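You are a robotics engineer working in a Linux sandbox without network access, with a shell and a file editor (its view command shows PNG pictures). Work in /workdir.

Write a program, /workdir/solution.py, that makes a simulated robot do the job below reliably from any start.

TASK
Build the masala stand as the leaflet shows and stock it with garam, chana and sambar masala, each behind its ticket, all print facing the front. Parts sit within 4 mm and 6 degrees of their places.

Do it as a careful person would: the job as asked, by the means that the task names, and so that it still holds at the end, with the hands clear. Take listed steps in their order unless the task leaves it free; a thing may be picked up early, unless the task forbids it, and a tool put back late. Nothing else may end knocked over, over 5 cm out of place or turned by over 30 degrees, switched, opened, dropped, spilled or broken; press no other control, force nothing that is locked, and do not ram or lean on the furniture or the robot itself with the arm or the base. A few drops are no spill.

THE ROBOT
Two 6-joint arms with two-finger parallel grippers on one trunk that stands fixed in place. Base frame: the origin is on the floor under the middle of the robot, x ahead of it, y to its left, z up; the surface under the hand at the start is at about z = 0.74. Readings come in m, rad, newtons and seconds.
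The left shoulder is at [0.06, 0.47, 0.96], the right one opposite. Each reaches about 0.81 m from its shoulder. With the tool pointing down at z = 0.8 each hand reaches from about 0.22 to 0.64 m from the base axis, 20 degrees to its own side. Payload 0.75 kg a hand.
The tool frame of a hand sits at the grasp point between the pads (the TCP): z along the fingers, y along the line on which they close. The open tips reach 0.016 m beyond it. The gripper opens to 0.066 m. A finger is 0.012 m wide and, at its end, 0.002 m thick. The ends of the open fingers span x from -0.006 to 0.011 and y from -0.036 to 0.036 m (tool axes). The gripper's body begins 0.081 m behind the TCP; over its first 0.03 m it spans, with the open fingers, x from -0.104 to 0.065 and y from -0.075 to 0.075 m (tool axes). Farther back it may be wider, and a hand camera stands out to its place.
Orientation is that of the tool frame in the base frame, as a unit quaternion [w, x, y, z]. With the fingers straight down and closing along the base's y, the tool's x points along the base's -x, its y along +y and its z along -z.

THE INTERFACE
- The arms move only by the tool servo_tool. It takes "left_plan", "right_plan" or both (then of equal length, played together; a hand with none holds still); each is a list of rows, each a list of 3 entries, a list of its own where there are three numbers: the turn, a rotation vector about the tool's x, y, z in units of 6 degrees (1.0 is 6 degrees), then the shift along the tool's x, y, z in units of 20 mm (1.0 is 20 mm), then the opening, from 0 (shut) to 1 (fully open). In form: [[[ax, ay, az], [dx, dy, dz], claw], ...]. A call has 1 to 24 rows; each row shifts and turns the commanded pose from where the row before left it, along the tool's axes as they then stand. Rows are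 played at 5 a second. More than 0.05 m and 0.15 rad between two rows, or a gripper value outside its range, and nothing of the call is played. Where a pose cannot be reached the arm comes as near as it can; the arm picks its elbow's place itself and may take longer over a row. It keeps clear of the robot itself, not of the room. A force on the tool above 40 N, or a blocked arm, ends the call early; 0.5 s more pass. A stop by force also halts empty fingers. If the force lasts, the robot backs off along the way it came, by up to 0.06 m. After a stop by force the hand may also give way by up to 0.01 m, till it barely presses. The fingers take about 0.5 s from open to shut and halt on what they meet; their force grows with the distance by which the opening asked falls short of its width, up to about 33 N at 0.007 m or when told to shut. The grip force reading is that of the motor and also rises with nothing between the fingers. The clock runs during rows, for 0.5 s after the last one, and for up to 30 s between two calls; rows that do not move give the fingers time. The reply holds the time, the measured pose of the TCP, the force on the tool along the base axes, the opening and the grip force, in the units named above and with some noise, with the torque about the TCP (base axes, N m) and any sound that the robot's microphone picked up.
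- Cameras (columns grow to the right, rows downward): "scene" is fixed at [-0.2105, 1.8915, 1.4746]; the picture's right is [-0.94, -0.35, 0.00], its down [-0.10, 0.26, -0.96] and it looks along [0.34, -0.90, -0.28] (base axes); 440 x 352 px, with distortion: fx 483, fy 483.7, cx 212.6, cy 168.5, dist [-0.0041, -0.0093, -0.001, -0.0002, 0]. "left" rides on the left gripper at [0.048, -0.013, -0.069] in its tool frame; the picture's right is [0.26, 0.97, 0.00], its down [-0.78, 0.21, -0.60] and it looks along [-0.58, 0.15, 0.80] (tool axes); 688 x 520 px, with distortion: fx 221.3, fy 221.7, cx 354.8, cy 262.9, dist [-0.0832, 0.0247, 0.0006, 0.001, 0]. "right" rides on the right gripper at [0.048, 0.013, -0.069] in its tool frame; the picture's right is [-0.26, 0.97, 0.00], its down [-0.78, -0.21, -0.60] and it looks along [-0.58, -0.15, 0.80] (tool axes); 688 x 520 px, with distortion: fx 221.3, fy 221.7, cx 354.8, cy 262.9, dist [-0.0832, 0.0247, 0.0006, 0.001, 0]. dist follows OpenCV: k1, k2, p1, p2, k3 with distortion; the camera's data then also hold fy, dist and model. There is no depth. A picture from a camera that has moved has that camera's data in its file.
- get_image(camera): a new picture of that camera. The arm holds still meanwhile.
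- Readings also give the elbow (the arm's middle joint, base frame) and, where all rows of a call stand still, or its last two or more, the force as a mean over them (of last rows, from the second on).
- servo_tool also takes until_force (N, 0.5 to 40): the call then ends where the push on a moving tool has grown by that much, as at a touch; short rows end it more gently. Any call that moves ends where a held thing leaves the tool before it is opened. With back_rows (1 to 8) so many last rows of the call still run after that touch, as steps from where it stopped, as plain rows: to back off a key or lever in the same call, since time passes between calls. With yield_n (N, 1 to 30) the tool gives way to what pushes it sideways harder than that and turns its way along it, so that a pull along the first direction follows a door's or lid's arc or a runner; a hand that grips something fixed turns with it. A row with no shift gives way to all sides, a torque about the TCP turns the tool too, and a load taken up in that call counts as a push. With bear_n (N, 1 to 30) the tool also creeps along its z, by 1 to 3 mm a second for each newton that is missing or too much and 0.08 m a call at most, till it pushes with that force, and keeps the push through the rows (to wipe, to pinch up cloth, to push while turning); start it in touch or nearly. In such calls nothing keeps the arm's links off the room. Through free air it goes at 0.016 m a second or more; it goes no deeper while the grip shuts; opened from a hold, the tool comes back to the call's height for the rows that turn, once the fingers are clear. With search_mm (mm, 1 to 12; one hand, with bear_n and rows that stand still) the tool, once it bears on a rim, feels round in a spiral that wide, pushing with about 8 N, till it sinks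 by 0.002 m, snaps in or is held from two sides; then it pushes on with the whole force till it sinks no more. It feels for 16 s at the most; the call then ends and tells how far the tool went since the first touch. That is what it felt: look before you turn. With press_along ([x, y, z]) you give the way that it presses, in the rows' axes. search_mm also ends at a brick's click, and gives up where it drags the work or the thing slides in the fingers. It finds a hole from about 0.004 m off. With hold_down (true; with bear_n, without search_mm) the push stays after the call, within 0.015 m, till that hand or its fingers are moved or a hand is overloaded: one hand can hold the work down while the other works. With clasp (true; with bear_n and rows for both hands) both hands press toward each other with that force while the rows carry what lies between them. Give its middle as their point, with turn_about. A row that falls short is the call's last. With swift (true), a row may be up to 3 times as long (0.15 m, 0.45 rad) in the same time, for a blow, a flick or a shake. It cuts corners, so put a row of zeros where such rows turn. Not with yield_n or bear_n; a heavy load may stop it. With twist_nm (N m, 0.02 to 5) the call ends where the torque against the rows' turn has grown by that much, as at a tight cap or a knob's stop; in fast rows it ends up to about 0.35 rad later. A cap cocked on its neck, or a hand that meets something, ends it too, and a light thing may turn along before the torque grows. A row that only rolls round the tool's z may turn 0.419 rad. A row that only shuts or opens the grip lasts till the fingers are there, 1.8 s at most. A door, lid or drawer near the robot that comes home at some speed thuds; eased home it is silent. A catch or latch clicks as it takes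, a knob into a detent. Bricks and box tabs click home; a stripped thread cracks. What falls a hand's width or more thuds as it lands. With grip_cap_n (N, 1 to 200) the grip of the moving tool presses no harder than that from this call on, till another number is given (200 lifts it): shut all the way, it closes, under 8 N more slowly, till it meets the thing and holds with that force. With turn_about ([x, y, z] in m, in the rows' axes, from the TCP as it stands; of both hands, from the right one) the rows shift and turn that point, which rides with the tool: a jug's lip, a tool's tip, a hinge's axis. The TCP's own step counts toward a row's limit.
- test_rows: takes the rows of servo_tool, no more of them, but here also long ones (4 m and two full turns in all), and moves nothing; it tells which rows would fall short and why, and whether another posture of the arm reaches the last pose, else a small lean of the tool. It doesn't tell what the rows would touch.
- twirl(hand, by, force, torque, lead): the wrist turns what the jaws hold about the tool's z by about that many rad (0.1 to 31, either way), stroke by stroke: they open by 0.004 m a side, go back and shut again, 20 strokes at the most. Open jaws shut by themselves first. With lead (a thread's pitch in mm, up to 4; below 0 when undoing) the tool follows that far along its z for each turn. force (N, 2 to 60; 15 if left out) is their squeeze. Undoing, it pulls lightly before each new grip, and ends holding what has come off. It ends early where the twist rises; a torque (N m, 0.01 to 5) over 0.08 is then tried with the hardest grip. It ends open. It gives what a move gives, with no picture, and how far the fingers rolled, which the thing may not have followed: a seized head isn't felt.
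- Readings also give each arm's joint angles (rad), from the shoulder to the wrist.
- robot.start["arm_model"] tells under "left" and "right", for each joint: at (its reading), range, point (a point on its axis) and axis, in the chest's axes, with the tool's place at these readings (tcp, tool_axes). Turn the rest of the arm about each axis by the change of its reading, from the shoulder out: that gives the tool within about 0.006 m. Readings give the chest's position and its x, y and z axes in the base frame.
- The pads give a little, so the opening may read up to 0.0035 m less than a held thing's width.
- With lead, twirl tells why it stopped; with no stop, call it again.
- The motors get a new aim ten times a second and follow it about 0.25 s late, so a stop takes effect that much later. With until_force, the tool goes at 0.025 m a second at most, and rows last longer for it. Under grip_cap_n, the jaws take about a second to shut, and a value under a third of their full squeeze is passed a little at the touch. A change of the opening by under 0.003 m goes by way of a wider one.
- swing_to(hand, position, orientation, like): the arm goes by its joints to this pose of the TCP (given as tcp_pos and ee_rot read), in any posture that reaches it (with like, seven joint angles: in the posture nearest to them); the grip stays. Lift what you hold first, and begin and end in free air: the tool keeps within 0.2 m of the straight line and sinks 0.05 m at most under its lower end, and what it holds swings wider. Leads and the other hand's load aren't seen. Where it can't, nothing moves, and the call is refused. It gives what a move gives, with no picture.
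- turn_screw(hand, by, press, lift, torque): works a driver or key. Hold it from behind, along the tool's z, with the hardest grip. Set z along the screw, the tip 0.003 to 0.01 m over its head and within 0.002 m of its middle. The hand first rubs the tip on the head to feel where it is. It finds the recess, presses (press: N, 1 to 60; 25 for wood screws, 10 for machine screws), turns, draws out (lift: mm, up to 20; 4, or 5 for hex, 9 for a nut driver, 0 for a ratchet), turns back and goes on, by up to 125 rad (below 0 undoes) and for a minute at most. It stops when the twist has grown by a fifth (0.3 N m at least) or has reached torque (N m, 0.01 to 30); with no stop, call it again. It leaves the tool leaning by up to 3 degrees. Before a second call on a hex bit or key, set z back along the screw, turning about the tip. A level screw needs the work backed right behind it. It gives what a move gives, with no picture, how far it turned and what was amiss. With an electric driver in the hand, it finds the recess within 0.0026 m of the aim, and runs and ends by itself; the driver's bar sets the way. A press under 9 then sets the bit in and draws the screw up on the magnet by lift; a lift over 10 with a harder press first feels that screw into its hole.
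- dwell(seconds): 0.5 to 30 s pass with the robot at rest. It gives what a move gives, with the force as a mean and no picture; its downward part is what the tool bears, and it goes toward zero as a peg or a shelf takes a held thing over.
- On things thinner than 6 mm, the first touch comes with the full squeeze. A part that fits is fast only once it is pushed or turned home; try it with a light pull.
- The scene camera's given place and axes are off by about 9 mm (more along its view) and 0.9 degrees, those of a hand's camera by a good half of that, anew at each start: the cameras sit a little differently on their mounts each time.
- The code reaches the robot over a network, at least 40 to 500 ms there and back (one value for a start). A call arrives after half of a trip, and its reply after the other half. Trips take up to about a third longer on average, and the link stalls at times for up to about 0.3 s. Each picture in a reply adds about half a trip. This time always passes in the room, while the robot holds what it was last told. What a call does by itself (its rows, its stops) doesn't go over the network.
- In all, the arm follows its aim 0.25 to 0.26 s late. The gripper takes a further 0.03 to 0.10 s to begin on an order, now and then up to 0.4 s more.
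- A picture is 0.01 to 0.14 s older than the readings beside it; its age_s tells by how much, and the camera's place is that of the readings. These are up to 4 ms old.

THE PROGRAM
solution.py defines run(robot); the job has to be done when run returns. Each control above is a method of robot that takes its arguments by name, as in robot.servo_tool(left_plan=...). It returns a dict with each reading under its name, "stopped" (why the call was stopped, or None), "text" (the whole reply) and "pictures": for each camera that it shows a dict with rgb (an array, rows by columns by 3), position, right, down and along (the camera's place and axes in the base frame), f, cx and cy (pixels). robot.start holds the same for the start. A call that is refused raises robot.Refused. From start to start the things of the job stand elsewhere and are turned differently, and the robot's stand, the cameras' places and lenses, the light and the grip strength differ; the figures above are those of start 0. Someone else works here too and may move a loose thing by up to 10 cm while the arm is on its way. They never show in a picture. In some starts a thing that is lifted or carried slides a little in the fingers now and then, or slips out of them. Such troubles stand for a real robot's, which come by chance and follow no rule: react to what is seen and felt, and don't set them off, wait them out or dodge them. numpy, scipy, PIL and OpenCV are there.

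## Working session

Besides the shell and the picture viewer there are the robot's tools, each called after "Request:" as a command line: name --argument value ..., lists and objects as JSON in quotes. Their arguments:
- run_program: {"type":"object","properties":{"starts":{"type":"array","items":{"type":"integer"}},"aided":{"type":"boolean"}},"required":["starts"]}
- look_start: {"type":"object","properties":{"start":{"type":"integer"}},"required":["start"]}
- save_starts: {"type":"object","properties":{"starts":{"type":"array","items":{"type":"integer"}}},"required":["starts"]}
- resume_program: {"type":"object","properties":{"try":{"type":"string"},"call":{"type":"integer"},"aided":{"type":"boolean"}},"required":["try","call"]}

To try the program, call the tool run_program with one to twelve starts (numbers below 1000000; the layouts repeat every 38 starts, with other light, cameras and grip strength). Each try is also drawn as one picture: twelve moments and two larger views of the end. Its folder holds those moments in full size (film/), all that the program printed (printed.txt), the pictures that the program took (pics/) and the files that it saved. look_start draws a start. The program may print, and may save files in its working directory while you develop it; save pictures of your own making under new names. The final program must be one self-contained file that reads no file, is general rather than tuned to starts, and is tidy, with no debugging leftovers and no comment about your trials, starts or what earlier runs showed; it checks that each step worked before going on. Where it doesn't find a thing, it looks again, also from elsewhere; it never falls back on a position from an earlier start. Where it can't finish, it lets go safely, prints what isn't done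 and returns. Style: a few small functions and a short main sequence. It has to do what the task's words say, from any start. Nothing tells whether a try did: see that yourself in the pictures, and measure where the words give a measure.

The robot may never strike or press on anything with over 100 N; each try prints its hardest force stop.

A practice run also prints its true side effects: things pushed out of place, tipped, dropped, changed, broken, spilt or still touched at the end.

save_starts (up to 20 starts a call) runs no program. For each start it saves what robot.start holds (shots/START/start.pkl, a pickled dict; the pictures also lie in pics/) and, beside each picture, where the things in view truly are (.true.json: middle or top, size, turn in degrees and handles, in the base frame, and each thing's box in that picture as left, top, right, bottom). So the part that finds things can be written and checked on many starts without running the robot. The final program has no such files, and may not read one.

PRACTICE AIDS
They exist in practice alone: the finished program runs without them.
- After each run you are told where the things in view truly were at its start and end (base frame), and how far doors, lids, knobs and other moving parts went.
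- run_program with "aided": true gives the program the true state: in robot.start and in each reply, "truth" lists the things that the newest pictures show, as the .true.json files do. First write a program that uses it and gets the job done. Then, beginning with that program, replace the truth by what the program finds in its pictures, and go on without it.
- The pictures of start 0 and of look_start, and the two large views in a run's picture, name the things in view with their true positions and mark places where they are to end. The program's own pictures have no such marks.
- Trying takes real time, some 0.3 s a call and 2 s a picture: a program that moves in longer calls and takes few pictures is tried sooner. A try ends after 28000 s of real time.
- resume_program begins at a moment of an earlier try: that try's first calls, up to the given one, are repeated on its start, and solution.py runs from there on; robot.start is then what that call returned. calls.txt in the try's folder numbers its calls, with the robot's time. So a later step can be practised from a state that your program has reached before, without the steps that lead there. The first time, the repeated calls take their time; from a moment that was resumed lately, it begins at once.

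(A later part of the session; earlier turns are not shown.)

```bash
cd /workdir; cat src/i_plan.py; cat src/j_stand.py
```

```text
# ---------------------------------------------------------------- choosing grasps

PAD = shift(0.003, 0, 0.010)
BACK_OFF = shift(z=-0.05)
# Where on its broad face a part may be pinched (x and z in mm), and what speaks against that point.
PINCHES = {BOX: [(0, 95, 0), (-22, 95, 0.2), (22, 95, 0.2), (-25, 60, 0.6), (25, 60, 0.6), (-22, 15, 1), (22, 15, 1), (0, 102, 1)],
           DIVIDER: [(62, 97, 0.1), (35, 86, 0), (5, 75, 0.6), (-35, 60, 1.2), (70, 50, 1.5), (-70, 30, 2), (0, 15, 1)],
           TICKET: [(0, 32, 0), (-16, 32, 0.6), (16, 32, 0.6), (-19, 12, 1), (19, 12, 1)],
           POST: [(0, 172, 0), (0, 140, 0.3), (0, 90, 0.8), (-3, 110, 1.5), (3, 110, 1.5)],
           RAIL: [(0, 16, 0), (-20, 16, 0.8), (20, 16, 0.8), (-45, 16, 2.5), (45, 16, 2.5), (0, 6, 1), (0, 21, 3)],
           SIGN: [(0, 54, 0), (-20, 54, 1), (20, 54, 1), (0, 16, 1)]}
# Where a part that lies on a broad face may be pinched by its edges (x and z in mm), and whether across its height.
EDGE_PINCHES = {TICKET: [(0, 14, 0), (0, 28, 0), (-16, 21, 1), (16, 21, 1)], RAIL: [(-45, 10, 1), (45, 10, 1), (-20, 10, 1), (20, 10, 1)]}
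TILTS = (0, 10, 20, 28, 35, 40, 45, 52, 60, 75, 90, 110, 135, 160)
# How far the fingers open beyond a part, how much of that has to be free (mm), and what speaks against so little.
OPENINGS = ((24, 24, 0), (12, 12, 0.3), (10, 0, 5))
MEETINGS = np.array([planar(x, y, yaw * DEG, z) @ turn(1, lean * DEG) for x in (0.28, 0.38) for y in (-0.12, 0, 0.12)
                     for z in (1.08, 1.16) for yaw in range(0, 360, 30) for lean in (0, -30, 30)])
LEAN_COST = 2 * np.abs(MEETINGS[:, 2, 0])
HANDOVER_COST, BLOCKER_COST = 3, 8

Access = collections.namedtuple("Access", "cost opening blockers")
Plan = collections.namedtuple("Plan", "cost thing source chain target tools blockers")
Swing = collections.namedtuple("Swing", "cost thing hand grasp way tools blockers")


def cheapest(options):
    return min(options, key=lambda option: option[0])


def pinch(x, z, tilt, flip):
    """The tool's pose on a part, with the pads at this point of its broad face."""
    return shift(x * MM, 0, z * MM) @ turn(1, (180 - tilt) * DEG) @ turn(2, flip * np.pi) @ inv(PAD)


@functools.cache
def grasps_on(shape):
    """All tool poses at which the hand can hold a part, and what speaks against each."""
    part, found = Obstacles([Thing("part", shape, np.eye(4))]), []
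    tilts = {sign * tilt for tilt in TILTS for sign in (1, -1)}
    for (x, z, cost), tilt, flip, quarter in itertools.product(PINCHES[shape], sorted(tilts), (0, 1), range(1 + (shape is POST))):
        pose = turn(2, quarter * np.pi / 2) @ pinch(x, z, tilt, flip)
        inside = shape.gaps(apply(pose @ PAD, [(0, 0.8 * shape.high[1], -0.03)])).min() < 0
        if part.clear([(hand_shape(round(span(shape, pose) / MM) + 24), pose)], 0.006):
            found.append((pose, cost + abs(tilt) / 90 + inside))
    for (x, z, across), side, flip, tilt in itertools.product(EDGE_PINCHES.get(shape, []), (1, -1), (0, 2), (0, -18, 18, -32, 32)):
        tips = shift(x * MM, side * (0.006 - shape.high[1]), z * MM) @ turn(0, side * np.pi / 2) @ turn(2, (1 + across + flip) * np.pi / 2)
        found.append((tips @ turn(1, tilt * DEG) @ shift(-0.003, 0, -0.016 - 0.004 * abs(np.tan(tilt * DEG))), 4 + abs(tilt) / 20))
    return tuple(map(np.array, zip(*found)))


class Station:
    """A pose at which a part is taken up or set down. It is reached from rise above, and the part is let go at drop."""

    def __init__(self, room, thing, pose, rise=0.04, drop=0, cost=0):
        self.shape, self.pose, self.rise, self.drop, self.cost = thing.shape, pose, rise, drop, cost
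        self.obstacles = Obstacles(room.fixtures + [other for other in room.things if other is not thing])

    def strain(self, hand, grasps, spare=1.0):
        tools = self.pose @ grasps
        return hand.strain_along([tools @ BACK_OFF, tools, shift(z=self.rise) @ tools], spare) + self.cost

    def access(self, hand, grasp, loose=(), least=0.003):
        """How wide the fingers can open here, and which of the loose parts would first have to be stood aside."""
        tool, width = shift(z=1.3 * self.drop) @ self.pose @ grasp, span(self.shape, grasp)
        best = Access(np.inf, width + 0.01, [])
        for spare, free, cost in OPENINGS[1:] if self.drop else OPENINGS:
            if cost < best.cost:
                blockers = list(dict(self.obstacles.near(hand.solids_at([tool, tool @ BACK_OFF], width + free * MM), least)))
                if all(thing in loose for thing in blockers):
                    best = cheapest([best, Access(cost + BLOCKER_COST * len(blockers), width + spare * MM, blockers)])
        return best


def meeting(room, thing, holds):
    """The best pose in the air at which both hands can have the part in these grasps, or None."""
    middle = shift(*-np.mean([(grasp @ PAD)[:3, 3] for grasp in holds.values()], 0))
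    poses = MEETINGS @ middle
    costs = LEAN_COST + sum(hand.strain_along([poses @ grasp, poses @ grasp @ BACK_OFF]) for hand, grasp in holds.items())
    around = Obstacles(room.fixtures + [other for other in room.things if other is not thing])
    for k in np.argsort(costs)[:min(12, np.isfinite(costs).sum())]:
        left, right = (hand.solids_at([poses[k] @ holds[hand]], span(thing.shape, holds[hand]) + 0.024) for hand in room.hands)
        if not Obstacles([Thing("hand", *solid) for solid in left]).clear(right, 0.007):
            return None
        if around.clear([*left, *right, (thing.shape, poses[k])], 0.04):
            return poses[k]


def handover_costs(room, shape, grasps):
    """For each grasp of the left hand and each of the right one, what it costs to pass the part between them."""
    if grasps.tobytes() not in room.passes:
        poses = MEETINGS[:, None] @ np.array([shift(*-pad) for pad in (grasps @ PAD)[:, :3, 3]]) @ grasps
        left, right = (np.float32(hand.strain(poses, 1.5) + LEAN_COST[:, None] / 2) for hand in room.hands)
        costs = np.array([(row[:, None] + right).min(0) for row in left.T]) + HANDOVER_COST
        pads = np.swapaxes([apply(grasp, both_fingers(PAD[:3, 3], span(shape, grasp))) for grasp in grasps], 0, 1)
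        tips = np.min([cdist(one, other) for one in pads for other in pads], 0)
        backs = cdist(*[(grasps @ shift(z=-0.09))[:, :3, 3]] * 2)
        room.passes[grasps.tobytes()] = np.float32(np.where((tips > 0.025) & (backs > 0.125), costs + 0.2 / (backs + 0.01), np.inf))
    return room.passes[grasps.tobytes()]


def cheapest_chain(starts, passes, ends):
    """The best sequence of (hand, grasp) with up to three handovers, and its cost."""
    values = [ends]
    for _ in range(3):
        values.append(np.array([(passes + values[-1][1]).min(1), (passes.T + values[-1][0]).min(1)]))
    totals = starts + values
    count, side, k = np.unravel_index(totals.argmin(), totals.shape)
    chain = [(side, k)]
    for value in values[:count][::-1]:
        side, k = 1 - side, ((passes.T if side else passes)[k] + value[1 - side]).argmin()
        chain.append((side, k))
    return totals.min(), chain


def plan(room, thing, targets, loose=()):
    """The cheapest chain of hands and grasps that takes a part from where it is to one of the target stations."""
    grasps, own = grasps_on(thing.shape)
    held = np.zeros(len(grasps), bool)
    if thing.carrier in room.hands:
        grasps, own, held = np.r_[grasps, [thing.grasp]], np.r_[own, 0], np.r_[held, True]
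        source, starts = None, np.array([np.where(held & (thing.carrier is hand), 0, np.inf) for hand in room.hands])
    else:
        source = Station(room, thing, thing.pose)
        starts = np.array([source.strain(hand, grasps) + own / 2 for hand in room.hands])
    ends = np.array([[target.strain(hand, grasps, np.where(held, 0.4, 1)[:, None]) + own for hand in room.hands] for target in targets])
    passes, known = handover_costs(room, thing.shape, grasps) + np.float32(own[:, None] + own) / 2, {}
    while True:
        cost, chain = cheapest_chain(starts, passes, ends.min(0))
        if np.isinf(cost):
            return Plan(cost, thing, None, [], None, [], [])
        best = ends[:, chain[-1][0], chain[-1][1]].argmin()
        stops = [(source, *chain[0], starts)] * bool(source) + [(targets[best], *chain[-1], ends[best])]
        pairs = [dict(pair) for pair in zip(chain, chain[1:])]
        if fresh := [stop for stop in stops if stop[:3] not in known]:
            station, side, k, costs = fresh[0]
            no_choice = held[k] or station is source and thing.carrier is room.base
            known[station, side, k] = station.access(room.hands[side], grasps[k], loose, 0.001 if no_choice else 0.003)
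            costs[side, k] += known[station, side, k].cost
        elif bad := next((pair for pair in pairs if meeting(room, thing, {room.hands[i]: grasps[pair[i]] for i in pair}) is None), None):
            passes[bad[0], bad[1]] = np.inf
        else:
            return Plan(cost, thing, source, [(room.hands[side], grasps[k]) for side, k in chain], targets[best],
                        [station.pose @ grasps[k] for station, _, k, _ in stops], sum((known[stop[:3]].blockers for stop in stops), []))


@functools.cache
def swings():
    """Ways to get the open fingers slantwise around one end of a box and swing it round or draw it in: cost, grasp, and the box's way."""
    found = []
    for slant, end, side in itertools.product((15, 25, 33, 40, 46), (0, np.pi), (1, -1)):
        hook, angle, full = 12 - slant / 8, -side * slant * DEG, max(slant, 28)
        width = 2 * BOX.high[1] / np.cos(angle) + hook * MM * abs(np.tan(angle))
        corner = turn(2, end) @ shift(BOX.high[0], side * BOX.high[1]) @ turn(2, angle) @ shift(y=-side * width / 2)
        for cost, pivot, degrees, draw in ((0, -40, full, 20), (0.5, -40, full, 0), (1, 0, full, 0), (2, -40, 15, 60), (3, -40, 18, 15)):
            middle, move = turn(2, end) @ shift(pivot * MM), corner[:3, 0] * draw * MM
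            way = [shift(*move * part) @ middle @ turn(2, -side * degrees * DEG * part) @ inv(middle) for part in np.linspace(0, 1, 5)]
            found += [(cost + slant / 8 + z / 100, corner @ pinch(6 - hook, z, -tilt, flip), np.array(way))
                      for z, tilt, flip in itertools.product((55, 75, 95, 103), (40, 50, 56, 62, 70, 80), (0, 1))]
    return found


def plan_swing(room, box, loose=()):
    """The best swing for a box that stands too far off for a square grasp."""
    options, best = [], Swing(np.inf, box, None, None, None, [], [])
    for (cost, grasp, way), hand in itertools.product(swings(), room.hands):
        tools = box.pose @ np.array([grasp @ BACK_OFF, *(way @ grasp), way[-1] @ grasp @ BACK_OFF])
        options.append(Swing(cost + hand.strain_along(tools, 0.3), box, hand, grasp, way, tools, []))
    around = Obstacles(room.fixtures + [other for other in room.things if other is not box])
    for option in sorted(options, key=lambda option: option.cost):
        if option.cost < best.cost and Obstacles([box]).clear(option.hand.solids_at(option.tools[:2], FULL_WIDTH), 0.0005):
            solids = option.hand.solids_at(option.tools, FULL_WIDTH) + [(BOX, shift(z=0.01) @ pose) for pose in box.pose @ option.way[1:]]
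            blockers = list(dict(around.near(solids, 0.003)))
            if all(thing in loose for thing in blockers):
                best = cheapest([best, option._replace(cost=option.cost + BLOCKER_COST * len(blockers), blockers=blockers)])
    return best


# ---------------------------------------------------------------- the stand, and where it can be built

class Seat:
    """The place of one part on the base (mm), and how it goes in.

    It is brought from rise above, meets the stand at depth, is held back by lead till then and let go at drop."""

    def __init__(self, name, shape, x, y, z, depth, rise, yaw=0, lead=0, drop=0, bearer=None):
        self.name, self.shape, self.bearer, self.part, self.aside = name, shape, bearer, None, 0
        self.depth, self.rise, self.lead, self.drop = np.array([depth, rise, lead, drop]) * MM
        self.local = planar(x * MM, y * MM, yaw * DEG, z * MM)

    def nearest(self, base, pose):
        return max(self.poses(base), key=lambda own: own[:3, 0] @ pose[:3, 0])

    def goal(self, base, pose):
        """Where a part that is near this pose has to go, given how the part that bears it really sits."""
        if not self.bearer:
            return self.nearest(base, pose)
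        return self.bearer.part.pose @ inv(self.bearer.nearest(base, self.bearer.part.pose)) @ self.nearest(base, pose)

    def poses(self, base):
        """The poses that fill this seat equally well."""
        ways = {RAIL: 2, POST: 4}.get(self.shape, 1)
        return [base.pose @ self.local @ turn(2, 2 * np.pi * k / ways) for k in range(ways)]

    def stations(self, room, thing):
        return [Station(room, thing, pose, self.rise, self.drop) for pose in self.poses(room.base)]

    def wrists(self):
        """Where, seen from the base, a wrist may be that holds the part over this seat."""
        x, z, _ = PINCHES[self.shape][0]
        tilt = 20 if self.shape is RAIL else 38
        tools = [turn(2, quarter * np.pi / 2 * (self.shape is POST)) @ pinch(x, z, sign * tilt, 0) for sign in (1, -1) for quarter in (0, 1)]
        return (shift(z=self.rise) @ self.local @ np.array(tools) @ shift(z=-HAND))[:, :3, 3]


def leaflet_steps():
    """The seats of each step, in the leaflet's order."""
    rail = Seat("rail", RAIL, 0, -106, 16, 14, 35, drop=7)
    posts = [Seat("post", POST, x, 105, 30, 50, 68) for x in (-115, 115)]
    return [[Seat("divider", DIVIDER, x, 2.3, 12, 68, 85, yaw=90, lead=-3.3) for x in SLOTS],
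            [rail],
            [Seat(name + " ticket", TICKET, x, -106, 24, 12, 30, bearer=rail) for name, x in LANES.items()],
            *[[Seat(name, BOX, x, y, z, depth, depth + 14) for name, x in LANES.items()]
              for y, z, depth in ((-53.5, 22, 65), (4.5, 47, 62), (62, 72, 52))],
            posts,
            [Seat("sign", SIGN, 0, 105, 195, 20, 38)]]


def foresee(room, thing, place):
    """The room as it will be when the last part of this kind is due, with the base at this place; and the stations for that part."""
    seats = [seat for step in room.steps for seat in step]
    *earlier, last = seats[:max(k for k, seat in enumerate(seats) if seat.name == thing.name) + 1]
    earlier += [seat for step in room.steps if last in step for seat in step if seat is not last]
    later = copy.copy(room)
    later.base = Thing("base", BASE, planar(*place))
    later.things = [other for other in room.things if other.name not in [seat.name for seat in [last, *earlier]] and other is not room.base]
    later.things += [later.base] + [Thing(seat.name, seat.shape, seat.local, later.base) for seat in set(earlier)]
    return later, last.stations(later, thing)


def farthest(room, seat, places):
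    """How far the nearer arm must stretch to fill a seat, with the base at each of these places (x, y, yaw)."""
    wrists = seat.wrists()
    flat = (places[:, 0] + 1j * places[:, 1])[:, None] + np.exp(1j * places[:, 2:]) * (wrists[:, 0] + 1j * wrists[:, 1])
    return np.min([np.hypot(np.abs(flat - complex(*hand.shoulder[:2])), wrists[:, 2] + TABLE - hand.shoulder[2]) for hand in room.hands], (0, 2))


def stretch_at(room, places):
    return np.max([farthest(room, seat, np.atleast_2d(places)) for step in room.steps for seat in step if not seat.part], 0)


# Walls of the base that can be pinched: x, y and z of their tops, their thickness (mm), and the way they run.
WALLS = [(x, y, z, width, 0) for x in (-112, -70, -22, 22, 70, 112) for y, z, width in ((-83, 30, 14), (-24.5, 55, 13), (33.5, 80, 13))]
WALLS += [(x, 103, 80, 38, 0) for x in (-85, -22, 22, 85)]
WALLS += [(x, y, z, 18.6, 90) for x in (-150.7, 150.7) for y, z in ((-58, 30), (2, 55), (62, 80))]
MOVABLE = {"sign": 0.003, "rail": 0.003, **dict.fromkeys(LANES, 0.012)}
EASY_REACH = 0.555


def dragged(place, grip, moves, steps=12):
    """The places that the base passes through as its grip point is drawn along each of the moves."""
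    point, yaw = complex(*place[:2]) + np.exp(1j * place[2]) * grip, np.full(len(moves), place[2])
    places = []
    for k in range(1, steps + 1):
        yaw = yaw + (np.conj(np.exp(1j * yaw) * grip) * moves / steps).imag / (0.2 ** 2 + abs(grip) ** 2)
        middle = point + moves * k / steps - np.exp(1j * yaw) * grip
        places.append(np.c_[middle.real, middle.imag, yaw])
    return np.array(places)


def base_gap(places, thing):
    """How near the base comes to a thing on the table, at each of these places."""
    low, high = thing.shape.low, thing.shape.high
    xs, ys = (np.linspace(low[k], high[k], int((high[k] - low[k]) / 0.02) + 2) for k in (0, 1))
    outline = apply(thing.pose, [(x, y, 0) for x in xs for y in ys if x in xs[[0, -1]] or y in ys[[0, -1]]])
    local = np.complex64(outline[:, 0] + 1j * outline[:, 1] - (places[..., :1] + 1j * places[..., 1:2])) * np.exp(-1j * places[..., 2:])
    return np.maximum(np.abs(local.real) - BASE.high[0], np.abs(local.imag) - BASE.high[1]).min(-1)


def rate_pulls(room, wall):
    """Rates straight pulls at one wall: for each, the stretch that is left plus its drawbacks, and the base's way."""
    here = place_of(room.base.pose)
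    moves = np.array([complex(x, y) for x in np.arange(-0.33, 0.01, 0.01) for y in np.arange(-0.1, 0.101, 0.01)])
    slant = np.abs(np.cos(np.angle(moves) - here[2] - wall[4] * DEG))
    ways = dragged(here, complex(*wall[:2]) * MM, moves)
    stretch = stretch_at(room, ways[-1])
    front = ways[-1, :, 0] - np.abs(np.c_[np.cos(ways[-1, :, 2]), np.sin(ways[-1, :, 2])]) @ BASE.high[:2]
    overhang = (room.table.pose[0, 3] + TABLE_TOP.low[0] - front).clip(0)
    costs = np.maximum(stretch, EASY_REACH) + 0.05 * stretch + 0.01 * np.abs(moves) + 0.25 * overhang + 0.002 * slant
    keep = (overhang < 0.025) & (front > 0.235) & (stretch < stretch_at(room, here) - 0.006) & ((slant < 0.7) | (wall[3] > 30))
    ways, costs = ways[:, keep], costs[keep]
    for thing in room.things:
        now = base_gap(here, thing)
        if thing is not room.base and not thing.carrier and now < 0.2:
            gaps = base_gap(ways, thing).min(0)
            crowding = np.where(gaps < min(0.006, now - 0.002), np.inf, 0.4 * (min(0.025, now) - gaps).clip(0))
            costs += np.minimum(crowding, MOVABLE.get(thing.name, np.inf))
    return costs, ways


def wall_grasps(wall):
    x, y, z, _, yaw = wall
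    seat = planar(x * MM, y * MM, yaw * DEG, z * MM)
    return np.array([seat @ pinch(0, abs(tilt) / 14 - 2, tilt, flip) for tilt in (-38, -28, -15, 0, 15, 28, 38) for flip in (0, 1)])


def choose_pull(room):
    """The pull that best brings the base within reach: hand, wall, grasp, the base's way and what is in that way; or None."""
    options = []
    for wall in WALLS:
        costs, ways = rate_pulls(room, wall)
        grasps = wall_grasps(wall)
        for k in np.argsort(costs)[:min(40, np.isfinite(costs).sum())]:
            poses = np.array([shift(z=0.05) @ room.base.pose, room.base.pose, planar(*ways[5, k]), planar(*ways[-1, k])])
            for hand in room.hands:
                strain = hand.strain_along(poses[:, None] @ grasps)
                options += [(costs[k] + 0.002 * strain[j], hand, wall, grasps[j], ways[:, k]) for j in np.flatnonzero(np.isfinite(strain))]
    for _, hand, wall, grasp, way in sorted(options, key=lambda option: option[0])[:300]:
        loose = [thing for thing in room.loose() if base_gap(way, thing).min() < min(0.008, base_gap(place_of(room.base.pose), thing) - 0.002)]
        stand = room.base.group(room.things)
        around = room.obstacles(hand, stand + loose, alone=True)
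        shape = hand_shape(2 * round(wall[3] / 2) + 20)
        if Obstacles(stand).clear([(shape, shift(z=0.004) @ room.base.pose @ grasp)], 0.0001) and \
                around.clear([(shape, pose @ grasp) for pose in [room.base.pose] + [planar(*place) for place in way]], 0.008):
            return hand, wall, grasp, way, loose


def free_spots(room, thing, zones):
    """Spots on the table where a part fits, off the zones and no two alike; and how much room it has at each."""
    low, high = thing.shape.low, thing.shape.high
    spots = np.array([planar(x, y, yaw * DEG) for x in np.arange(0.24, 0.7, 0.02) for y in np.arange(-0.8, 0.8, 0.015) for yaw in range(0, 180, 15)])
    outline = np.array([(x, y, 0, 1) for x in np.linspace(low[0], high[0], int(high[0] / 0.015) + 2) for y in (low[1], high[1])]).T
    points = np.swapaxes(spots @ outline, 1, 2)
    gaps = 0.01 + (TABLE_TOP.high[:2] - np.abs(points @ inv(room.table.pose).T)[..., :2]).min((1, 2))
    for shape, pose in [(other.shape, other.pose) for other in room.things if other is not thing and not other.carrier] + zones:
        local = (points @ inv(pose).T)[..., :2]
        gaps = np.minimum(gaps, np.maximum(local - shape.high[:2], shape.low[:2] - local).max(2).min(1))
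        spots, points, gaps = (values[gaps > 0.015] for values in (spots, points, gaps))
    merits, kept = gaps.clip(0, 0.06) - 0.02 * np.abs(spots[:, 0, 3] - 0.42), []
    while len(kept) < 200 and np.isfinite(merits).any():
        kept.append(best := merits.argmax())
        merits[(np.linalg.norm(spots[:, :2, 3] - spots[best, :2, 3], axis=1) < 0.04) & (np.abs(spots[:, :2, 0] @ spots[best, :2, 0]) > 0.9)] = -np.inf
    return np.r_[spots[kept], spots[kept] @ turn(2, np.pi)], np.tile(gaps[kept].clip(0, 0.06), 2)


def parking(room, thing, zones, place):
    """Stations on the table at which a part can wait until it is due, the base being at this place by then."""
    spots, gaps = free_spots(room, thing, zones + [(BASE, planar(*place) @ shift(y=-0.06))])
    (later, goals), here = foresee(room, thing, place), Station(room, thing, thing.pose)
    grasps = grasps_on(thing.shape)[0][grasps_on(thing.shape)[1] < 0.8]
    there, onward = [], []
    for hand in room.hands:
        strain = hand.strain(spots[:, None] @ grasps)
        there.append((strain + here.strain(hand, grasps)).min(1))
        onward.append(np.minimum(strain + np.min([goal.strain(hand, grasps) for goal in goals], 0), strain + 5).min(1))
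    costs = np.min(there, 0).clip(0, 6) + np.min(onward, 0) - 80 * gaps
    stations = []
    for k in np.argsort(costs)[:40]:
        cost = plan(later, Thing(thing.name, thing.shape, spots[k]), goals).cost
        stations.append(Station(room, thing, spots[k], cost=min(cost, 30) - 80 * gaps[k]))
        if sum(station.cost < 10 for station in stations) == 12:
            break
    if not stations:
        raise Stuck(f"there is no room to stand the {thing.name} aside")
    return stations
```

```bash
cd /workdir; cat src/k_act.py
```

```text
# ---------------------------------------------------------------- watching

ADRIFT = spread(2.5, 2.5, 0.5, 0.5)
IN_GRIP = np.r_[0.003, 0.0004, 0.003, np.array([0.2, 3, 0.2]) * DEG]
COARSE = (8, 6, 4, 3, 2, 1.5)


def landmarks_for(room, hands, doubtful=None):
    """The resting things near these hands, without one that is in doubt and what rides on it."""
    return [thing for thing in room.resting() if not thing.rides(doubtful)
            and any(np.linalg.norm((thing.pose - hand.pose @ hand.mount)[:3, 3]) < 0.6 for hand in hands)]


def align(room, views, spreads, landmarks):
    """Fits the cameras and the named things to the pictures, while the landmarks stay put."""
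    hits = adjust(views, dict.fromkeys(landmarks, FIXED) | spreads, room.scene(), COARSE, ADRIFT)
    for view in views:
        view.drift, view.slack = view.camera @ inv(view.arm.camera_pose(view.q)), np.zeros(6)
    return hits


def second_guess(room, thing, views, freedom, reach):
    """Keeps the pose of a thing unless a wider search finds one that fits clearly better; returns how well it fits."""
    others = scan(thing, views, room.scene(), reach, reach / 8, np.arange(-24, 25, 3) * DEG, 5)[:2]
    return best_fit(thing, views, room.scene(), [(thing.pose, FIXED, 0.16 / (1 + len(views)) + 0.03)] + [(pose, freedom, 0) for pose in others])


def squared(shape, local):
    """The pose of a part in the hand, once the pads have brought it into their middle."""
    axis = np.abs(local[1, :3]).argmax()
    normal = local[:3, axis] * np.sign(local[1, axis])
    local = PAD @ from_vector(np.r_[0, 0, 0, Rotation.align_vectors([(0, 1, 0)], [normal])[0].as_rotvec()]) @ inv(PAD) @ local
    return shift(y=-apply(local, shape.middle)[1]) @ local


def observe(room, hands, spreads=None, landmarks=None):
    """Takes a picture with each hand, and fits the hands, their loads and the named things to them."""
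    views = [hand.look() for hand in hands]
    loads = [hand.held for hand in hands if hand.held]
    for thing in loads:
        thing.local = squared(thing.shape, thing.local)
    hits = align(room, views, dict.fromkeys(loads, IN_GRIP) | (spreads or {}), landmarks or landmarks_for(room, hands))
    note("observe", views=views, room=room, hits=hits)
    for thing in loads:
        before = thing.local
        fit = second_guess(room, thing, views, IN_GRIP, 0.016)
        if thing.shape is SIGN:
            centre_sign(thing, views, room.scene())
        note("slid", before=before, thing=thing, fit=fit)
    return hits


def leeway(thing):
    """What may have shifted about a part that rests somewhere."""
    if not thing.carrier:
        return {thing: ON_TABLE}
    return {thing: IN_RACK} | leeway(thing.carrier)


def check_place(room, hands, thing):
    """Looks whether a resting part, or what it rests in, is still where it was."""
    lowest, before = thing.lowest, thing.pose
    observe(room, hands, leeway(thing))
    fit = second_guess(room, lowest, [hand.view for hand in hands], ON_TABLE, 0.024)
    note(f"place {thing.name} {fit:.2f}", error=to_vector(inv(before) @ thing.pose))
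    if fit < 0.42:
        raise Trouble(f"the {lowest.name} is not where it was", lowest)
    if np.linalg.norm(thing.pose[:3, 3] - before[:3, 3]) > 0.012:
        raise Trouble(f"the {lowest.name} has shifted")


def look_over(room, thing, doubtful):
    """Pictures of a thing's place from above; things near it that have been nudged are fitted anew."""
    place = np.r_[apply(thing.pose, thing.shape.middle)[:2], TABLE + 0.03]
    views = [view for hand in room.hands if not hand.held for view in views_of(room, hand, place, 10)]
    for other, hits in align(room, views, {}, [other for other in room.resting() if not other.rides(doubtful)]).items():
        if not other.carrier and len(hits) > 100 and gap_from(apply(inv(other.pose), place[None]), other.shape, 1) < 0.15:
            second_guess(room, other, views, ON_TABLE, 0.024)
    return views


def find_again(room, thing):
    """Looks for a thing that has been moved or has fallen."""
    views, before = look_over(room, thing, thing), thing.pose
    stood = not thing.carrier and np.allclose(thing.pose[2, 2:], (1, TABLE), atol=0.001)
    found = stood and thing.name in KINDS and relocate(thing, views, room.things) or thing.shape in PINCHES and trace(thing, views, room.resting())
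    note(f"relocated {thing.name} {found} on {thing.carrier and thing.carrier.name} tilt {np.arccos(thing.pose[2, 2].clip(-1, 1)) / DEG:.0f}", error=to_vector(inv(before) @ thing.pose), views_all=views)
    if not found:
        raise Trouble(f"the {thing.name} is not to be seen", thing)
    if stood and thing.shape in PRINTS and thing.pose[2, 2] > 0.9:
        read_print(room, thing, views)


def send_witness(room, hand, lowest):
    """Sends the other hand to where its camera sees the held part go down to this pose."""
    thing, other = hand.held, room.other(hand)
    low = Thing(thing.name, thing.shape, shift(z=0.01) @ lowest)
    later = [Thing("hand", *solid) for solid in hand.solids(hand.solve(low.pose @ thing.grasp), hand.width)]
    scene = [each for each in room.things if each is not thing] + later
    around = Obstacles(room.fixtures + room.things + later + hand.body())
    score, q = vantage(other, low, scene, around, lambda *sight: min(clearness(*sight), 2.5))
    note(f"witness {score:.2f}")
    if q is not other.q:
        room.travel(other, q)


# ---------------------------------------------------------------- handling parts

HAND_ROOM = Shape(brick(170, 170, 1))


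def firmest(thing):
    """The hardest that a part may be squeezed, by one hand or by both together."""
    return 26 if thing.shape is BOX else FULL_SQUEEZE


def take(hand, thing, squeeze):
    """Shuts the fingers on a part, which they bring into their middle."""
    hand.grip(0, squeeze)
    local = inv(hand.pose) @ thing.pose
    if abs(hand.width + 0.001 - span(thing.shape, inv(local))) > 0.003:
        raise Trouble(f"the fingers did not close on the {thing.name} (opening {hand.width / MM:.0f} mm)", thing)
    thing.carrier, thing.local, hand.held = hand, squared(thing.shape, local), thing


def climb(room, hand, tool, load, least):
    """How far above this tool pose the hand gets its load clear of what is around, as far as it can reach up."""
    around = room.obstacles(hand, [load[0]], alone=True)
    rise = least
    while rise < 0.16 and not around.clear([(load[0].shape, shift(z=rise) @ tool @ load[1])], 0.025) \
            and np.isfinite(hand.strain(shift(z=rise + 0.01) @ tool, 0.5)):
        rise += 0.01
    return rise


def reach_for(room, hand, thing, grasp, opening):
    """Brings the open fingers around a resting part."""
    hand.grip(opening)
    room.travel(hand, hand.solve(thing.pose @ grasp @ BACK_OFF))
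    check_place(room, [hand], thing)
    for back in (0.03, 0.022, 0):
        hand.glide(thing.pose @ grasp @ shift(z=-back), 0.008)
    check_place(room, [hand], thing)
    if np.linalg.norm((inv(thing.pose @ grasp) @ hand.pose)[:3, 3]) > 0.002:
        hand.glide(thing.pose @ grasp)
    note("at grasp", error=to_vector(inv(thing.pose @ grasp) @ hand.pose))


def ease_out(hand, rack):
    """Draws a ticket out of its slot, swaying it and leaning it toward the rack's middle so that it does not jam."""
    start = hand.held.pose
    lean = -(inv(start) @ rack.pose)[1, 3] / 0.04 / 0.095
    poses = [start @ shift(0, 0.0015 * (-1) ** (k // 2), z) @ turn(0, lean * (z + 0.003)) for k, z in enumerate(np.linspace(0, 0.014, 12))]
    hand.follow(hand.solve(inv(hand.drift) @ np.array(poses) @ hand.held.grasp), free=False)


def came_along(room, hand, rack, hung):
    """Whether wood shows in place of the table just where the rack would be if it hung on the held part."""
    observe(room, [hand], landmarks=landmarks_for(room, [hand], rack))
    view, line = hand.view, np.linspace(-0.9, 0.9, 15)
    eye = view.camera[:3, 3]
    rays = apply(hand.held.pose @ hung, block(line, line, [1]) / MM * rack.shape.high) - eye
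    ground = eye + rays * (TABLE - eye[2]) / rays[:, 2:].clip(None, -0.01)
    wood = sample(view.coloured("wood"), view.project(ground))[view.visible(ground, room.scene())]
    note(f"rack {wood.sum() / (len(wood) + 10):.2f} {len(wood)}")
    return wood.sum() > 0.36 * (len(wood) + 10)


def pick(room, hand, thing, station, grasp):
    """Takes up a resting part. If its rack comes along, both are put back."""
    opening, rack = station.access(hand, grasp).opening, thing.carrier
    reach_for(room, hand, thing, grasp, opening)
    if abs(grasp[1, 2]) > 0.5:
        hand.glide(shift(z=-0.011 if thing.shape is TICKET else -0.003) @ thing.pose @ grasp, 0.003, free=False)
    thing.homes.append(copy.copy(thing))
    take(hand, thing, firmest(thing))
    low, rise = hand.pose, climb(room, hand, hand.pose, (thing, thing.local), station.rise)
    hung = rack and inv(thing.pose) @ rack.pose
    racked = rack and rack.name in RACKED and hung[2, 2] > 0.9
    if racked and thing.shape is TICKET:
        ease_out(hand, rack)
    hand.glide(shift(z=rise) @ low)
    if racked and came_along(room, hand, rack, hung):
        hand.glide(shift(z=0.002) @ low, 0.005, free=False)
        let_go(hand, opening, rack)
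        thing.local = thing.homes[-1].local
        raise Trouble(f"the {rack.name} came along", rack)


def swing(room, box, hand, grasp, way):
    """Pinches one end of a box lightly, and slides it round on the table."""
    reach_for(room, hand, box, grasp, FULL_WIDTH)
    hand.grip(0, 10)
    note("hooked", error=to_vector(inv(box.pose @ grasp) @ hand.pose))
    hand.follow(hand.solve(inv(hand.drift) @ box.pose @ way[1:] @ grasp), free=False)
    note("swung", error=to_vector(inv(box.pose @ way[-1] @ grasp) @ hand.pose))
    box.local = box.pose @ way[-1]
    hand.grip(FULL_WIDTH)
    hand.glide(hand.pose @ BACK_OFF)
    find_again(room, box)


def carry(room, hand, station):
    thing = hand.held
    tool = station.pose @ thing.grasp
    room.travel(hand, hand.solve(shift(z=climb(room, hand, tool, (thing, thing.local), station.rise)) @ tool))


def let_go(hand, opening, carrier):
    thing = hand.held
    thing.put(thing.pose, carrier)
    hand.held = None
    hand.grip(opening)
    hand.glide(hand.pose @ BACK_OFF)


def set_down(room, hand, station):
    """Stands the held part on the table."""
    thing = hand.held
    opening = station.access(hand, thing.grasp, least=0.001).opening
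    carry(room, hand, station)
    observe(room, [hand])
    hand.glide(shift(z=0.015) @ station.pose @ thing.grasp)
    hand.glide(shift(z=-0.004) @ station.pose @ thing.grasp, 0.005, free=False)
    note("down", error=to_vector(inv(station.pose) @ thing.pose))
    let_go(hand, opening, None)
    thing.local = planar(*place_of(thing.pose))
    observe(room, [hand], leeway(thing))
    note("set", error=to_vector(inv(station.pose) @ thing.pose))


def hand_over(room, giver, grasp):
    """Passes the held part to the other hand, which takes it in this grasp."""
    thing, taker = giver.held, room.other(giver)
    pose = meeting(room, thing, {giver: thing.grasp, taker: grasp})
    room.travel(giver, giver.solve(pose @ thing.grasp))
    observe(room, [giver])
    taker.grip(span(thing.shape, grasp) + 0.024)
    room.travel(taker, taker.solve(thing.pose @ grasp @ BACK_OFF))
    for last in (BACK_OFF, np.eye(4), np.eye(4)):
        taker.glide(thing.pose @ grasp @ last)
        observe(room, [taker], landmarks=[thing])
        note("meet", error=to_vector(inv(thing.pose @ grasp @ last) @ taker.pose))
    giver.grip(0, firmest(thing) / 2)
    take(taker, thing, firmest(thing) / 2)
    giver.held = None
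    giver.grip(giver.width + 0.025)
    taker.grip(0, firmest(thing))
    giver.glide(giver.pose @ BACK_OFF)


def bring(room, things, stations, loose=()):
    """Gets one of these parts into a hand that can set it on one of its stations, moving loose parts if need be; returns hand and station."""
    for _ in range(12):
        held = [thing for thing in things if thing.carrier in room.hands]
        best = cheapest(plan(room, thing, stations(thing), () if held else loose) for thing in held or things)
        note(f"plan {best.cost:.1f} " + best.thing.name + " " + "".join(hand.name[0] for hand, _ in best.chain) + "".join(" !" + thing.name for thing in best.blockers), chain=best.chain)
        if not best.chain and not held:
            best = cheapest([best] + [plan_swing(room, thing, loose) for thing in things if thing.shape is BOX and not thing.carrier])
        if best.blockers:
            zones = [(HAND_ROOM, planar(*apply(tool, (0, 0, -back))[:2], 0)) for tool in best.tools for back in (0, 0.12, 0.24)]
            persist(room, park, best.blockers[0], zones)
        elif isinstance(best, Swing):
            swing(room, best.thing, best.hand, best.grasp, best.way)
        elif best.source:
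            pick(room, best.chain[0][0], best.thing, best.source, best.chain[0][1])
        elif len(best.chain) > 1:
            hand_over(room, best.chain[0][0], best.chain[1][1])
        elif best.chain:
            return best.chain[0][0], best.target
        elif held and loose:
            park(room, held[0])
        else:
            break
    raise Stuck(f"no way is found to bring the {things[0].name}")


def park(room, thing, zones=(), loose=(), place=None):
    """Stands a part aside, off the zones, till it is due on the base at this place."""
    place = place_of(room.base.pose) if place is None else place
    set_down(room, *bring(room, [thing], lambda _: parking(room, thing, list(zones), place), loose))


def pull(room, hand, wall, grasp, way):
    """Pinches a wall of the base and slides the base along the way, for as long as the grip holds and nothing is in the way."""
    base, opening, lag = room.base, wall[3] * MM + 0.02, np.zeros(3)
    hand.grip(opening)
    room.travel(hand, hand.solve(shift(z=0.05) @ base.pose @ grasp))
    check_place(room, [hand], base)
    hand.glide(shift(z=0.012) @ base.pose @ grasp)
    check_place(room, [hand], base)
    hand.glide(shift(z=-0.004) @ base.pose @ grasp, 0.004, free=False)
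    hand.grip(0)
    for last, place in zip([place_of(base.pose), *way], [*way, way[-1]]):
        goal, start, before = planar(*place) @ grasp, hand.pose, base.pose
        places = np.array([place_of(before), place_of(planar(*place) @ inv(planar(*last)) @ before)])
        gaps = [base_gap(places, thing) for thing in room.things if thing is not base and not thing.carrier]
        if any(then < min(0, now - 0.001) for now, then in gaps):
            note("in the way")
            break
        stopped = hand.glide(shift(*lag) @ shift(z=-0.003) @ goal, 0.006, free=False)
        base.local = planar(*place_of(hand.pose @ inv(start) @ before))
        observe(room, [hand], leeway(base))
        second_guess(room, base, [hand.view], ON_TABLE, 0.024)
        lag = (lag + 0.5 * (goal - base.pose @ grasp)[:3, 3] * (1, 1, 0)).clip(-0.025, 0.025)
        note("pulled", error=to_vector(inv(planar(*place)) @ base.pose))
        if stopped or hand.width < 0.006 or np.linalg.norm((hand.pose - base.pose @ grasp)[:2, 3]) > 0.015:
            break
    hand.glide(hand.pose, free=False)
    hand.grip(opening)
    hand.glide(shift(z=0.05) @ hand.pose)
    find_again(room, base)
```

```bash
cd /workdir; cat src/l_seat.py; cat src/m_job.py; cat src/e_fit.py
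```

```text
# ---------------------------------------------------------------- seating parts

def sweep(hand, goal, height, size):
    """Lowers the held part from this height to its goal, swaying it so that it finds its way in."""
    phase = np.arange(1, 23) / 22 * 2 * np.pi
    sways = size * np.c_[0.8 * np.sin(phase), np.sin(3 * phase)]
    poses = [goal @ shift(x, y, z) @ hand.held.grasp for (x, y), z in zip(sways, np.interp(phase, (0, 1, 5), (height, height, 0)))]
    hand.follow(hand.solve(inv(hand.drift) @ np.array(poses)), free=False)


def foot_moves(shape, pose):
    """How far this pose moves each corner of a part's underside."""
    feet = shape.corners[shape.corners[:, 2] < 0.003] * (1, 1, 0)
    return apply(pose, feet) - feet


def watch_seat(room, seat):
    observe(room, room.hands, {seat.bearer.part: spread(0.5, 0, 0, 0.2)} if seat.bearer else {}, room.base.group(room.things))


def hover(room, hand, seat):
    """Holds the part just over its seat, as exactly as the pictures tell."""
    thing = hand.held
    goal = lambda: seat.goal(room.base, thing.pose) @ shift(x=seat.aside + seat.lead)
    for _ in range(3):
        for height in (seat.depth + 0.013, seat.depth + 0.007):
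            hand.glide(goal() @ shift(z=height) @ thing.grasp, 0.004)
        watch_seat(room, seat)
        error = inv(goal()) @ thing.pose
        note("hover", error=to_vector(error))
        if np.abs(foot_moves(thing.shape, error)[:, :2]).max() < 0.0019 and np.abs(to_vector(error)[3:]).max() < 1.5 * DEG:
            return


def sink(room, hand, seat, floor, unloaded):
    """Lowers the held part to this height over its seat in short steps, swaying it where it catches; returns whether it got there.

    A part has caught when the upward force exceeds the unloaded one. Without that, slow headway is the arm's friction."""
    thing, catches, bias = hand.held, 0, np.zeros(3)
    error = lambda: inv(seat.goal(room.base, thing.pose)) @ thing.pose
    offset, highest = lambda: to_vector(error()), lambda: foot_moves(thing.shape, error())[:, 2].max()
    for _ in range(24):
        height, top = offset()[2], highest()
        sideways = (seat.aside + seat.lead) * (height > seat.depth - 0.008) + bool(catches) * np.clip(offset()[4] / 20, -0.0015, 0.0015)
        target = np.array([sideways, 0, max(height - (0.006 if catches else 0.009), floor - (0.001 if floor else 0.003))])
        goal = seat.goal(room.base, thing.pose) @ shift(*target - bias)
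        if catches:
            sweep(hand, goal, top + 0.003 - target[2] + bias[2], (0.002 + 0.0005 * catches) * (-1) ** catches)
        else:
            hand.glide(goal @ thing.grasp, 0.003, free=False)
        note("sweep" if catches else "down", error=offset(), bias=bias)
        pressed, slow, miss = hand.force[2] - unloaded > 5.5, offset()[2] > height - 0.003, offset()[:3] - target
        bias = (bias + 0.5 * (miss - miss.clip(-0.001, 0.001))).clip(-0.004, (0.004, 0.004, bias[2] / 2 if pressed else 0.01))
        nears_front_rim = seat.shape is DIVIDER and height > 0.033 > offset()[2]
        if pressed or slow or nears_front_rim or offset()[2] < floor + 0.002:
            watch_seat(room, seat)
            note("stuck" if pressed or slow else "there", error=offset())
            if offset()[2] < floor + (0.0045 if pressed or not floor else 0.003) and highest() < seat.depth - 0.002:
                return True
        catches = catches + 1 if pressed or catches and highest() > top - 0.003 else 0
        if catches > 4 or abs(offset()[4]) > 6 * DEG:
            break
    seat.aside = np.clip(seat.aside + 0.0015 * np.sign(offset()[4]), -0.003, 0.003)
    return False


def lower(room, hand, seat):
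    """Lowers the held part into its seat, or else lifts it out again."""
    high, unloaded = hand.pose, hand.force[2]
    if not all(sink(room, hand, seat, floor, unloaded) for floor in [seat.depth - 0.012] * (seat.shape is BOX) + [seat.drop]):
        hand.glide(shift(z=high[2, 3] + seat.rise - seat.depth - hand.pose[2, 3]) @ hand.pose)
        raise Trouble(f"the {hand.held.name} does not go in")


def sits(room, seat, thing):
    middle = shift(*thing.shape.middle)
    error = to_vector(inv(seat.goal(room.base, thing.pose) @ middle) @ thing.pose @ middle)
    note("sits", error=error)
    return np.linalg.norm(error[:3]) < 0.0038 and np.linalg.norm(error[3:]) < 5.5 * DEG


def check_seated(room, seat, thing):
    """Looks where a part that was let go has come to rest."""
    observe(room, room.hands, landmarks=[other for other in room.base.group(room.things) if other is not thing])
    goal = seat.goal(room.base, thing.pose)
    trials = [(goal, spread(1.5, 0, 0, 1), 0.1), (goal, spread(1.5, 0, 3, 1), 0.05), (goal, LOOSE, 0), (thing.pose, LOOSE, 0)]
    fit = best_fit(thing, [hand.view for hand in room.hands], room.scene(), trials)
    note(f"left {fit:.2f}", error=to_vector(inv(goal) @ thing.pose))
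    if fit < 0.4 or not sits(room, seat, thing):
        raise Trouble(f"the {thing.name} does not sit in its place", thing)


def insert(room, seat, things):
    """Brings one of the parts to the seat and sets it in."""
    hand, station = bring(room, things, lambda thing: seat.stations(room, thing), room.loose())
    thing = hand.held
    carry(room, hand, station)
    thing.homes.append(Thing(thing.name, thing.shape, inv(room.base.pose) @ station.pose, room.base))
    send_witness(room, hand, station.pose)
    check_place(room, room.hands, room.base)
    note("above", error=to_vector(inv(seat.goal(room.base, thing.pose)) @ thing.pose))
    note(f"facing {facing(thing, [each.view for each in room.hands], room.scene()) if thing.shape in PRINTS else 0:.1f}")
    if thing.shape is BOX and facing(thing, [each.view for each in room.hands], room.scene()) < -2:
        thing.local = thing.local @ turn(2, np.pi)
        raise Trouble(f"the {thing.name} shows its back")
    hover(room, hand, seat)
    access = station.access(hand, thing.grasp, least=0)
    if np.isinf(access.cost):
        raise Trouble(f"the {thing.name} has slid too far in the fingers")
    lower(room, hand, seat)
    let_go(hand, access.opening, room.base)
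    check_seated(room, seat, thing)
    return thing


def fill(room, seat):
    """Sees to it that a part sits in the seat. One that already lies on the stand goes first."""
    taken = [other.part for step in room.steps for other in step]
    spare = [thing for thing in room.named(seat.name) if thing not in taken]
    astray = [thing for thing in spare if thing.carrier is room.base]
    seat.part = next((thing for thing in astray if sits(room, seat, thing)), None) or insert(room, seat, astray or spare)


def inspect(room):
    """Looks the whole stand over, and counts as empty each seat whose part is no longer in it."""
    views = look_over(room, room.base, None)
    hits = align(room, views, {}, room.base.group(room.things))
    note("inspect " + " ".join(f"{thing.name[:3]}:{share(hit):.2f}/{len(hit)}" for thing, hit in hits.items()), views_all=views)
    for seat in itertools.chain(*room.steps):
        if share(hits[seat.part]) < 0.4 and len(hits[seat.part]) > 60:
            if trace(seat.part, views, room.resting()) and not sits(room, seat, seat.part):
                seat.part = None


# ---------------------------------------------------------------- the job

def recover(room, thing):
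    """Draws empty hands back from what they are near, and looks for a thing that has gone astray."""
    for hand in room.hands:
        if not hand.held and not room.obstacles(hand).clear(hand.solids(hand.q, hand.width), 0.02):
            if hand.opening == 0 and hand.width > 0.002:
                hand.grip(hand.width + 0.015)
            hand.glide(hand.pose @ BACK_OFF)
    if thing and thing.carrier not in room.hands:
        find_again(room, thing)


def persist(room, step, *arguments):
    """Does a step, and starts it over after a fresh look when something goes wrong."""
    trouble = None
    for _ in range(8):
        try:
            if trouble:
                recover(room, trouble.thing)
            return step(room, *arguments)
        except Trouble as newest:
            note("TROUBLE " + str(newest))
            trouble = newest
    raise Stuck(trouble)


def attempt(room, step, *arguments):
    """Does a step if it can be done; otherwise frees the hands and returns why not."""
    try:
        persist(room, step, *arguments)
    except Stuck as reason:
        note("TROUBLE STUCK " + str(reason))
        free_hands(room)
        return reason


def free_hands(room):
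    """Stands aside what the hands still hold, or at least lays it down."""
    for hand in room.hands:
        try:
            if hand.held:
                persist(room, park, hand.held)
        except Stuck:
            if hand.held:
                persist(room, lay_down, hand)


def lay_down(room, hand):
    """Lowers the held part onto whatever is below it."""
    if thing := hand.held:
        hand.glide(shift(z=TABLE - bounds(thing.shape, thing.pose)[0][2]) @ hand.pose, free=False, until_force=10)
        let_go(hand, hand.width + 0.015, None)
        raise Trouble(f"the {thing.name} was laid down", thing)


def place_base(room):
    """Draws the base to where the arms reach all its seats, clearing its way first. With each pull it asks for less."""
    for excess in (0.015, 0.028, 0.033, 0.037, 0.041, 0.045):
        choice = stretch_at(room, place_of(room.base.pose)) > EASY_REACH + excess and choose_pull(room)
        note(f"stretch {stretch_at(room, place_of(room.base.pose))[0]:.3f}")
        if not choice:
            return
        hand, wall, grasp, way, loose = choice
        note(f"pull {hand.name} {wall} to {way[-1].round(3).tolist()} {stretch_at(room, way[-1])[0]:.3f} {[thing.name for thing in loose]}")
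        for thing in loose:
            persist(room, park, thing, [(BASE, planar(*place)) for place in way[::-3]], (), way[-1])
        pull(room, hand, wall, grasp, way)


def prepare(room):
    """Brings the base within reach, and stands nearer those boxes that could not be fetched past the stocked stand."""
    attempt(room, place_base)
    for box in [thing for thing in room.loose() if thing.shape is BOX]:
        later, goals = foresee(room, box, place_of(room.base.pose))
        if not plan(later, box, goals).chain and not plan_swing(later, box).hand:
            note("gather")
            attempt(room, park, box, (), room.loose())


def do_step(room, step):
    """Fills the seats of one step, the farthest first; returns why some are still empty."""
    reasons = []
    for seat in sorted(step, key=lambda seat: -farthest(room, seat, place_of(room.base.pose)[None])[0]):
        if not seat.part:
            note("seat", seat=seat)
            reasons.append(attempt(room, fill, seat))
    return any(reasons) and max(reasons, key=bool)


def build(room):
    """Does the leaflet's steps in order. A step that fails is tried once more after making room for it."""
    for step in room.steps:
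        if do_step(room, step):
            prepare(room)
            if reason := do_step(room, step):
                raise reason


def withdraw(room):
    try:
        free_hands(room)
        for hand in room.hands:
            persist(room, Room.rest, hand)
    except (Stuck, room.hands[0].robot.Refused) as reason:
        print(f"The hands are not clear: {reason}.")


def run(robot):
    room = Room(robot)
    note("start", room=room)
    try:
        persist(room, survey)
        prepare(room)
        build(room)
        persist(room, inspect)
        build(room)
    except (Stuck, robot.Refused) as reason:
        missing = [seat.name for step in room.steps for seat in step if not seat.part]
        print(f"Stopped because {reason}. Not in place: {', '.join(missing)}.")
    withdraw(room)


# ---------------------------------------------------------------- fitting shapes to pictures

def spread(along, height, tip, yaw):
    """How far something may be off, in mm and degrees, along and about its own axes."""
    return np.array([along * MM, along * MM, height * MM, tip * DEG, tip * DEG, yaw * DEG]) + 1e-7


FIXED, STEADY, ON_TABLE = spread(0, 0, 0, 0), spread(0.4, 0.4, 0.07, 0.07), spread(10, 0, 0, 10)
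IN_RACK, LOOSE = spread(0.5, 0.1, 0.7, 0.5), spread(3, 3, 3, 3)


def camera_rates(view):
    """How the view's camera moves with each of its arm's errors."""
    arm = view.arm
    back = inv(arm.camera_pose(view.q))
    steps = np.eye(len(arm.errors)) * 1e-6
    return np.array([to_vector(arm.camera_pose(view.q, arm.errors + step) @ back) for step in steps]).T / 1e-6


def adjust(views, spreads, scene=(), radii=(4, 3, 2, 1.5), slack=STEADY, arms=()):
    """Moves things, cameras and the errors of the named arms until the edges agree with the pictures.

    spreads names the things to fit. Returns for each, at each of its visible edge points, whether an edge is there."""
    things, scene = list(spreads), {*spreads, *scene}
    widths = [*spreads.values()] + [slack] * len(views) + [ERROR_SPREAD] * len(arms)
    scale = np.concatenate(widths)
    column = dict(zip([*things, *views, *arms], np.split(np.arange(len(scale)), np.cumsum([len(w) for w in widths]))))
    state = np.concatenate([np.zeros(6 * len(things))] + [view.slack for view in views] + [arm.errors for arm in arms])
    present = {view.arm: view for view in views if view.q is view.arm.q}

    def motion(item):
        """How a thing or a view's camera moves with the unknowns."""
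        rates, item = np.zeros((6, len(scale))), present.get(item, item)
        if item in column:
            rates[:, column[item]] = twist_map(item.camera if item in views else item.pose @ item.pivot)
        if item in views and item.arm in arms:
            rates[:, column[item.arm]] = camera_rates(item)
        return rates + motion(item.carrier) if isinstance(item, Thing) else rates

    for radius in radii:
        terms, hits = [], {thing: [] for thing in things}
        for view in views:
            own = motion(view)
            for thing in things:
                points, ways = view.edge_points(thing, scene)
                if len(points):
                    rows, offsets, found = view.match(points, ways, radius)
                    hits[thing] += list(found & (np.abs(offsets) < 0.8))
                    terms.append((motion(thing) - own, rows[found], offsets[found]))
        step = np.zeros(len(scale))
        for softness in (radius, radius / 2, radius / 4):
            matrix, target = np.diag(scale ** -2), -state * scale ** -2
            for rates, rows, offsets in terms:
                weighted = rows.T / (1 + ((offsets - rows @ (rates @ step)) / softness) ** 2)
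                matrix += rates.T @ (weighted @ rows) @ rates
                target += rates.T @ (weighted @ offsets)
            step = scale * np.linalg.solve(matrix * np.outer(scale, scale), scale * target)
        state = state + step
        for thing in things:
            thing.local = thing.local @ thing.pivot @ from_vector(step[column[thing]]) @ inv(thing.pivot)
        for arm in arms:
            arm.errors = state[column[arm]]
        for view in views:
            view.slack = state[column[view]]
            view.place()
        for arm, view in present.items():
            arm.drift = view.camera @ inv(arm.camera_pose(view.q))
    return hits


def share(hits):
    return sum(hits) / (len(hits) + 5)


def scan(thing, views, scene, reach, step, turns, tolerance):
    """Slides and turns a thing, with what rides on it, over the table or in the grip; returns its best pose at each turn, best first."""
    start, results = thing.pose, []
    plane = start @ thing.pivot @ turn(0, np.pi / 2 * isinstance(thing.carrier, Arm))
    line = np.arange(-reach, reach + step / 2, step)
    moves = np.array([(x, y, 0) for x in line for y in line]) @ plane[:3, :3].T
    group = thing.group(scene)
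    for angle in turns:
        thing.put(plane @ turn(2, angle) @ inv(plane) @ start, thing.carrier)
        total, count = np.zeros(len(moves)), 10
        for view, member in itertools.product(views, group):
            points, ways = view.edge_points(member, {*scene, *group}, spacing=10)
            if len(points):
                along = view.project(points + 1e-4 * ways) - view.project(points)
                way = np.round(np.arctan2(along[:, 1], along[:, 0]) / np.pi * 8).astype(int) % 8
                u, v = np.moveaxis(view.project(points + moves[:, None]).round().astype(int), -1, 0)
                u, v = u.clip(0, view.free.shape[1] - 1), v.clip(0, view.free.shape[0] - 1)
                near = 1 - np.minimum(view.edge_distance[way, v, u] / np.float32(4 * tolerance), 1)
                total += np.where(view.free[v, u], near, 0.25).sum(1)
                count += len(points)
        results.append((total.max() / count, shift(*moves[total.argmax()]) @ thing.pose))
    thing.put(start, thing.carrier)
    return [pose for _, pose in sorted(results, key=lambda result: -result[0])]


def best_fit(thing, views, scene, trials):
    """Fits a thing from each trial (pose, spread, head start) with the cameras held, and keeps the best; returns its share."""
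    fits = []
    for pose, freedom, bonus in trials:
        thing.put(pose, thing.carrier)
        hits = adjust(views, dict.fromkeys(thing.group(scene), FIXED) | {thing: freedom}, scene, (4, 3, 2, 1.5), FIXED)
        fit = share(sum(hits.values(), []))
        fits.append((fit + bonus, fit, thing.local))
    _, fit, thing.local = max(fits, key=lambda option: option[0])
    return fit


def lock_on(base, view, turns):
    """Finds the base near its pose in a view whose camera may be far off; returns how well, and where it shows."""
    best = 0, base.pose
    for pose in scan(base, [view], [], 0.048, 0.004, turns, 7)[:6]:
        trial = Thing(base.name, base.shape, pose)
        hits = adjust([view], {trial: spread(20, 15, 3, 6)}, [], (8, 7, 6, 5, 4, 3, 2, 2), FIXED)[trial]
        if share(hits) > best[0] and len(hits) > 150:
            best = share(hits), trial.pose
    return best
```

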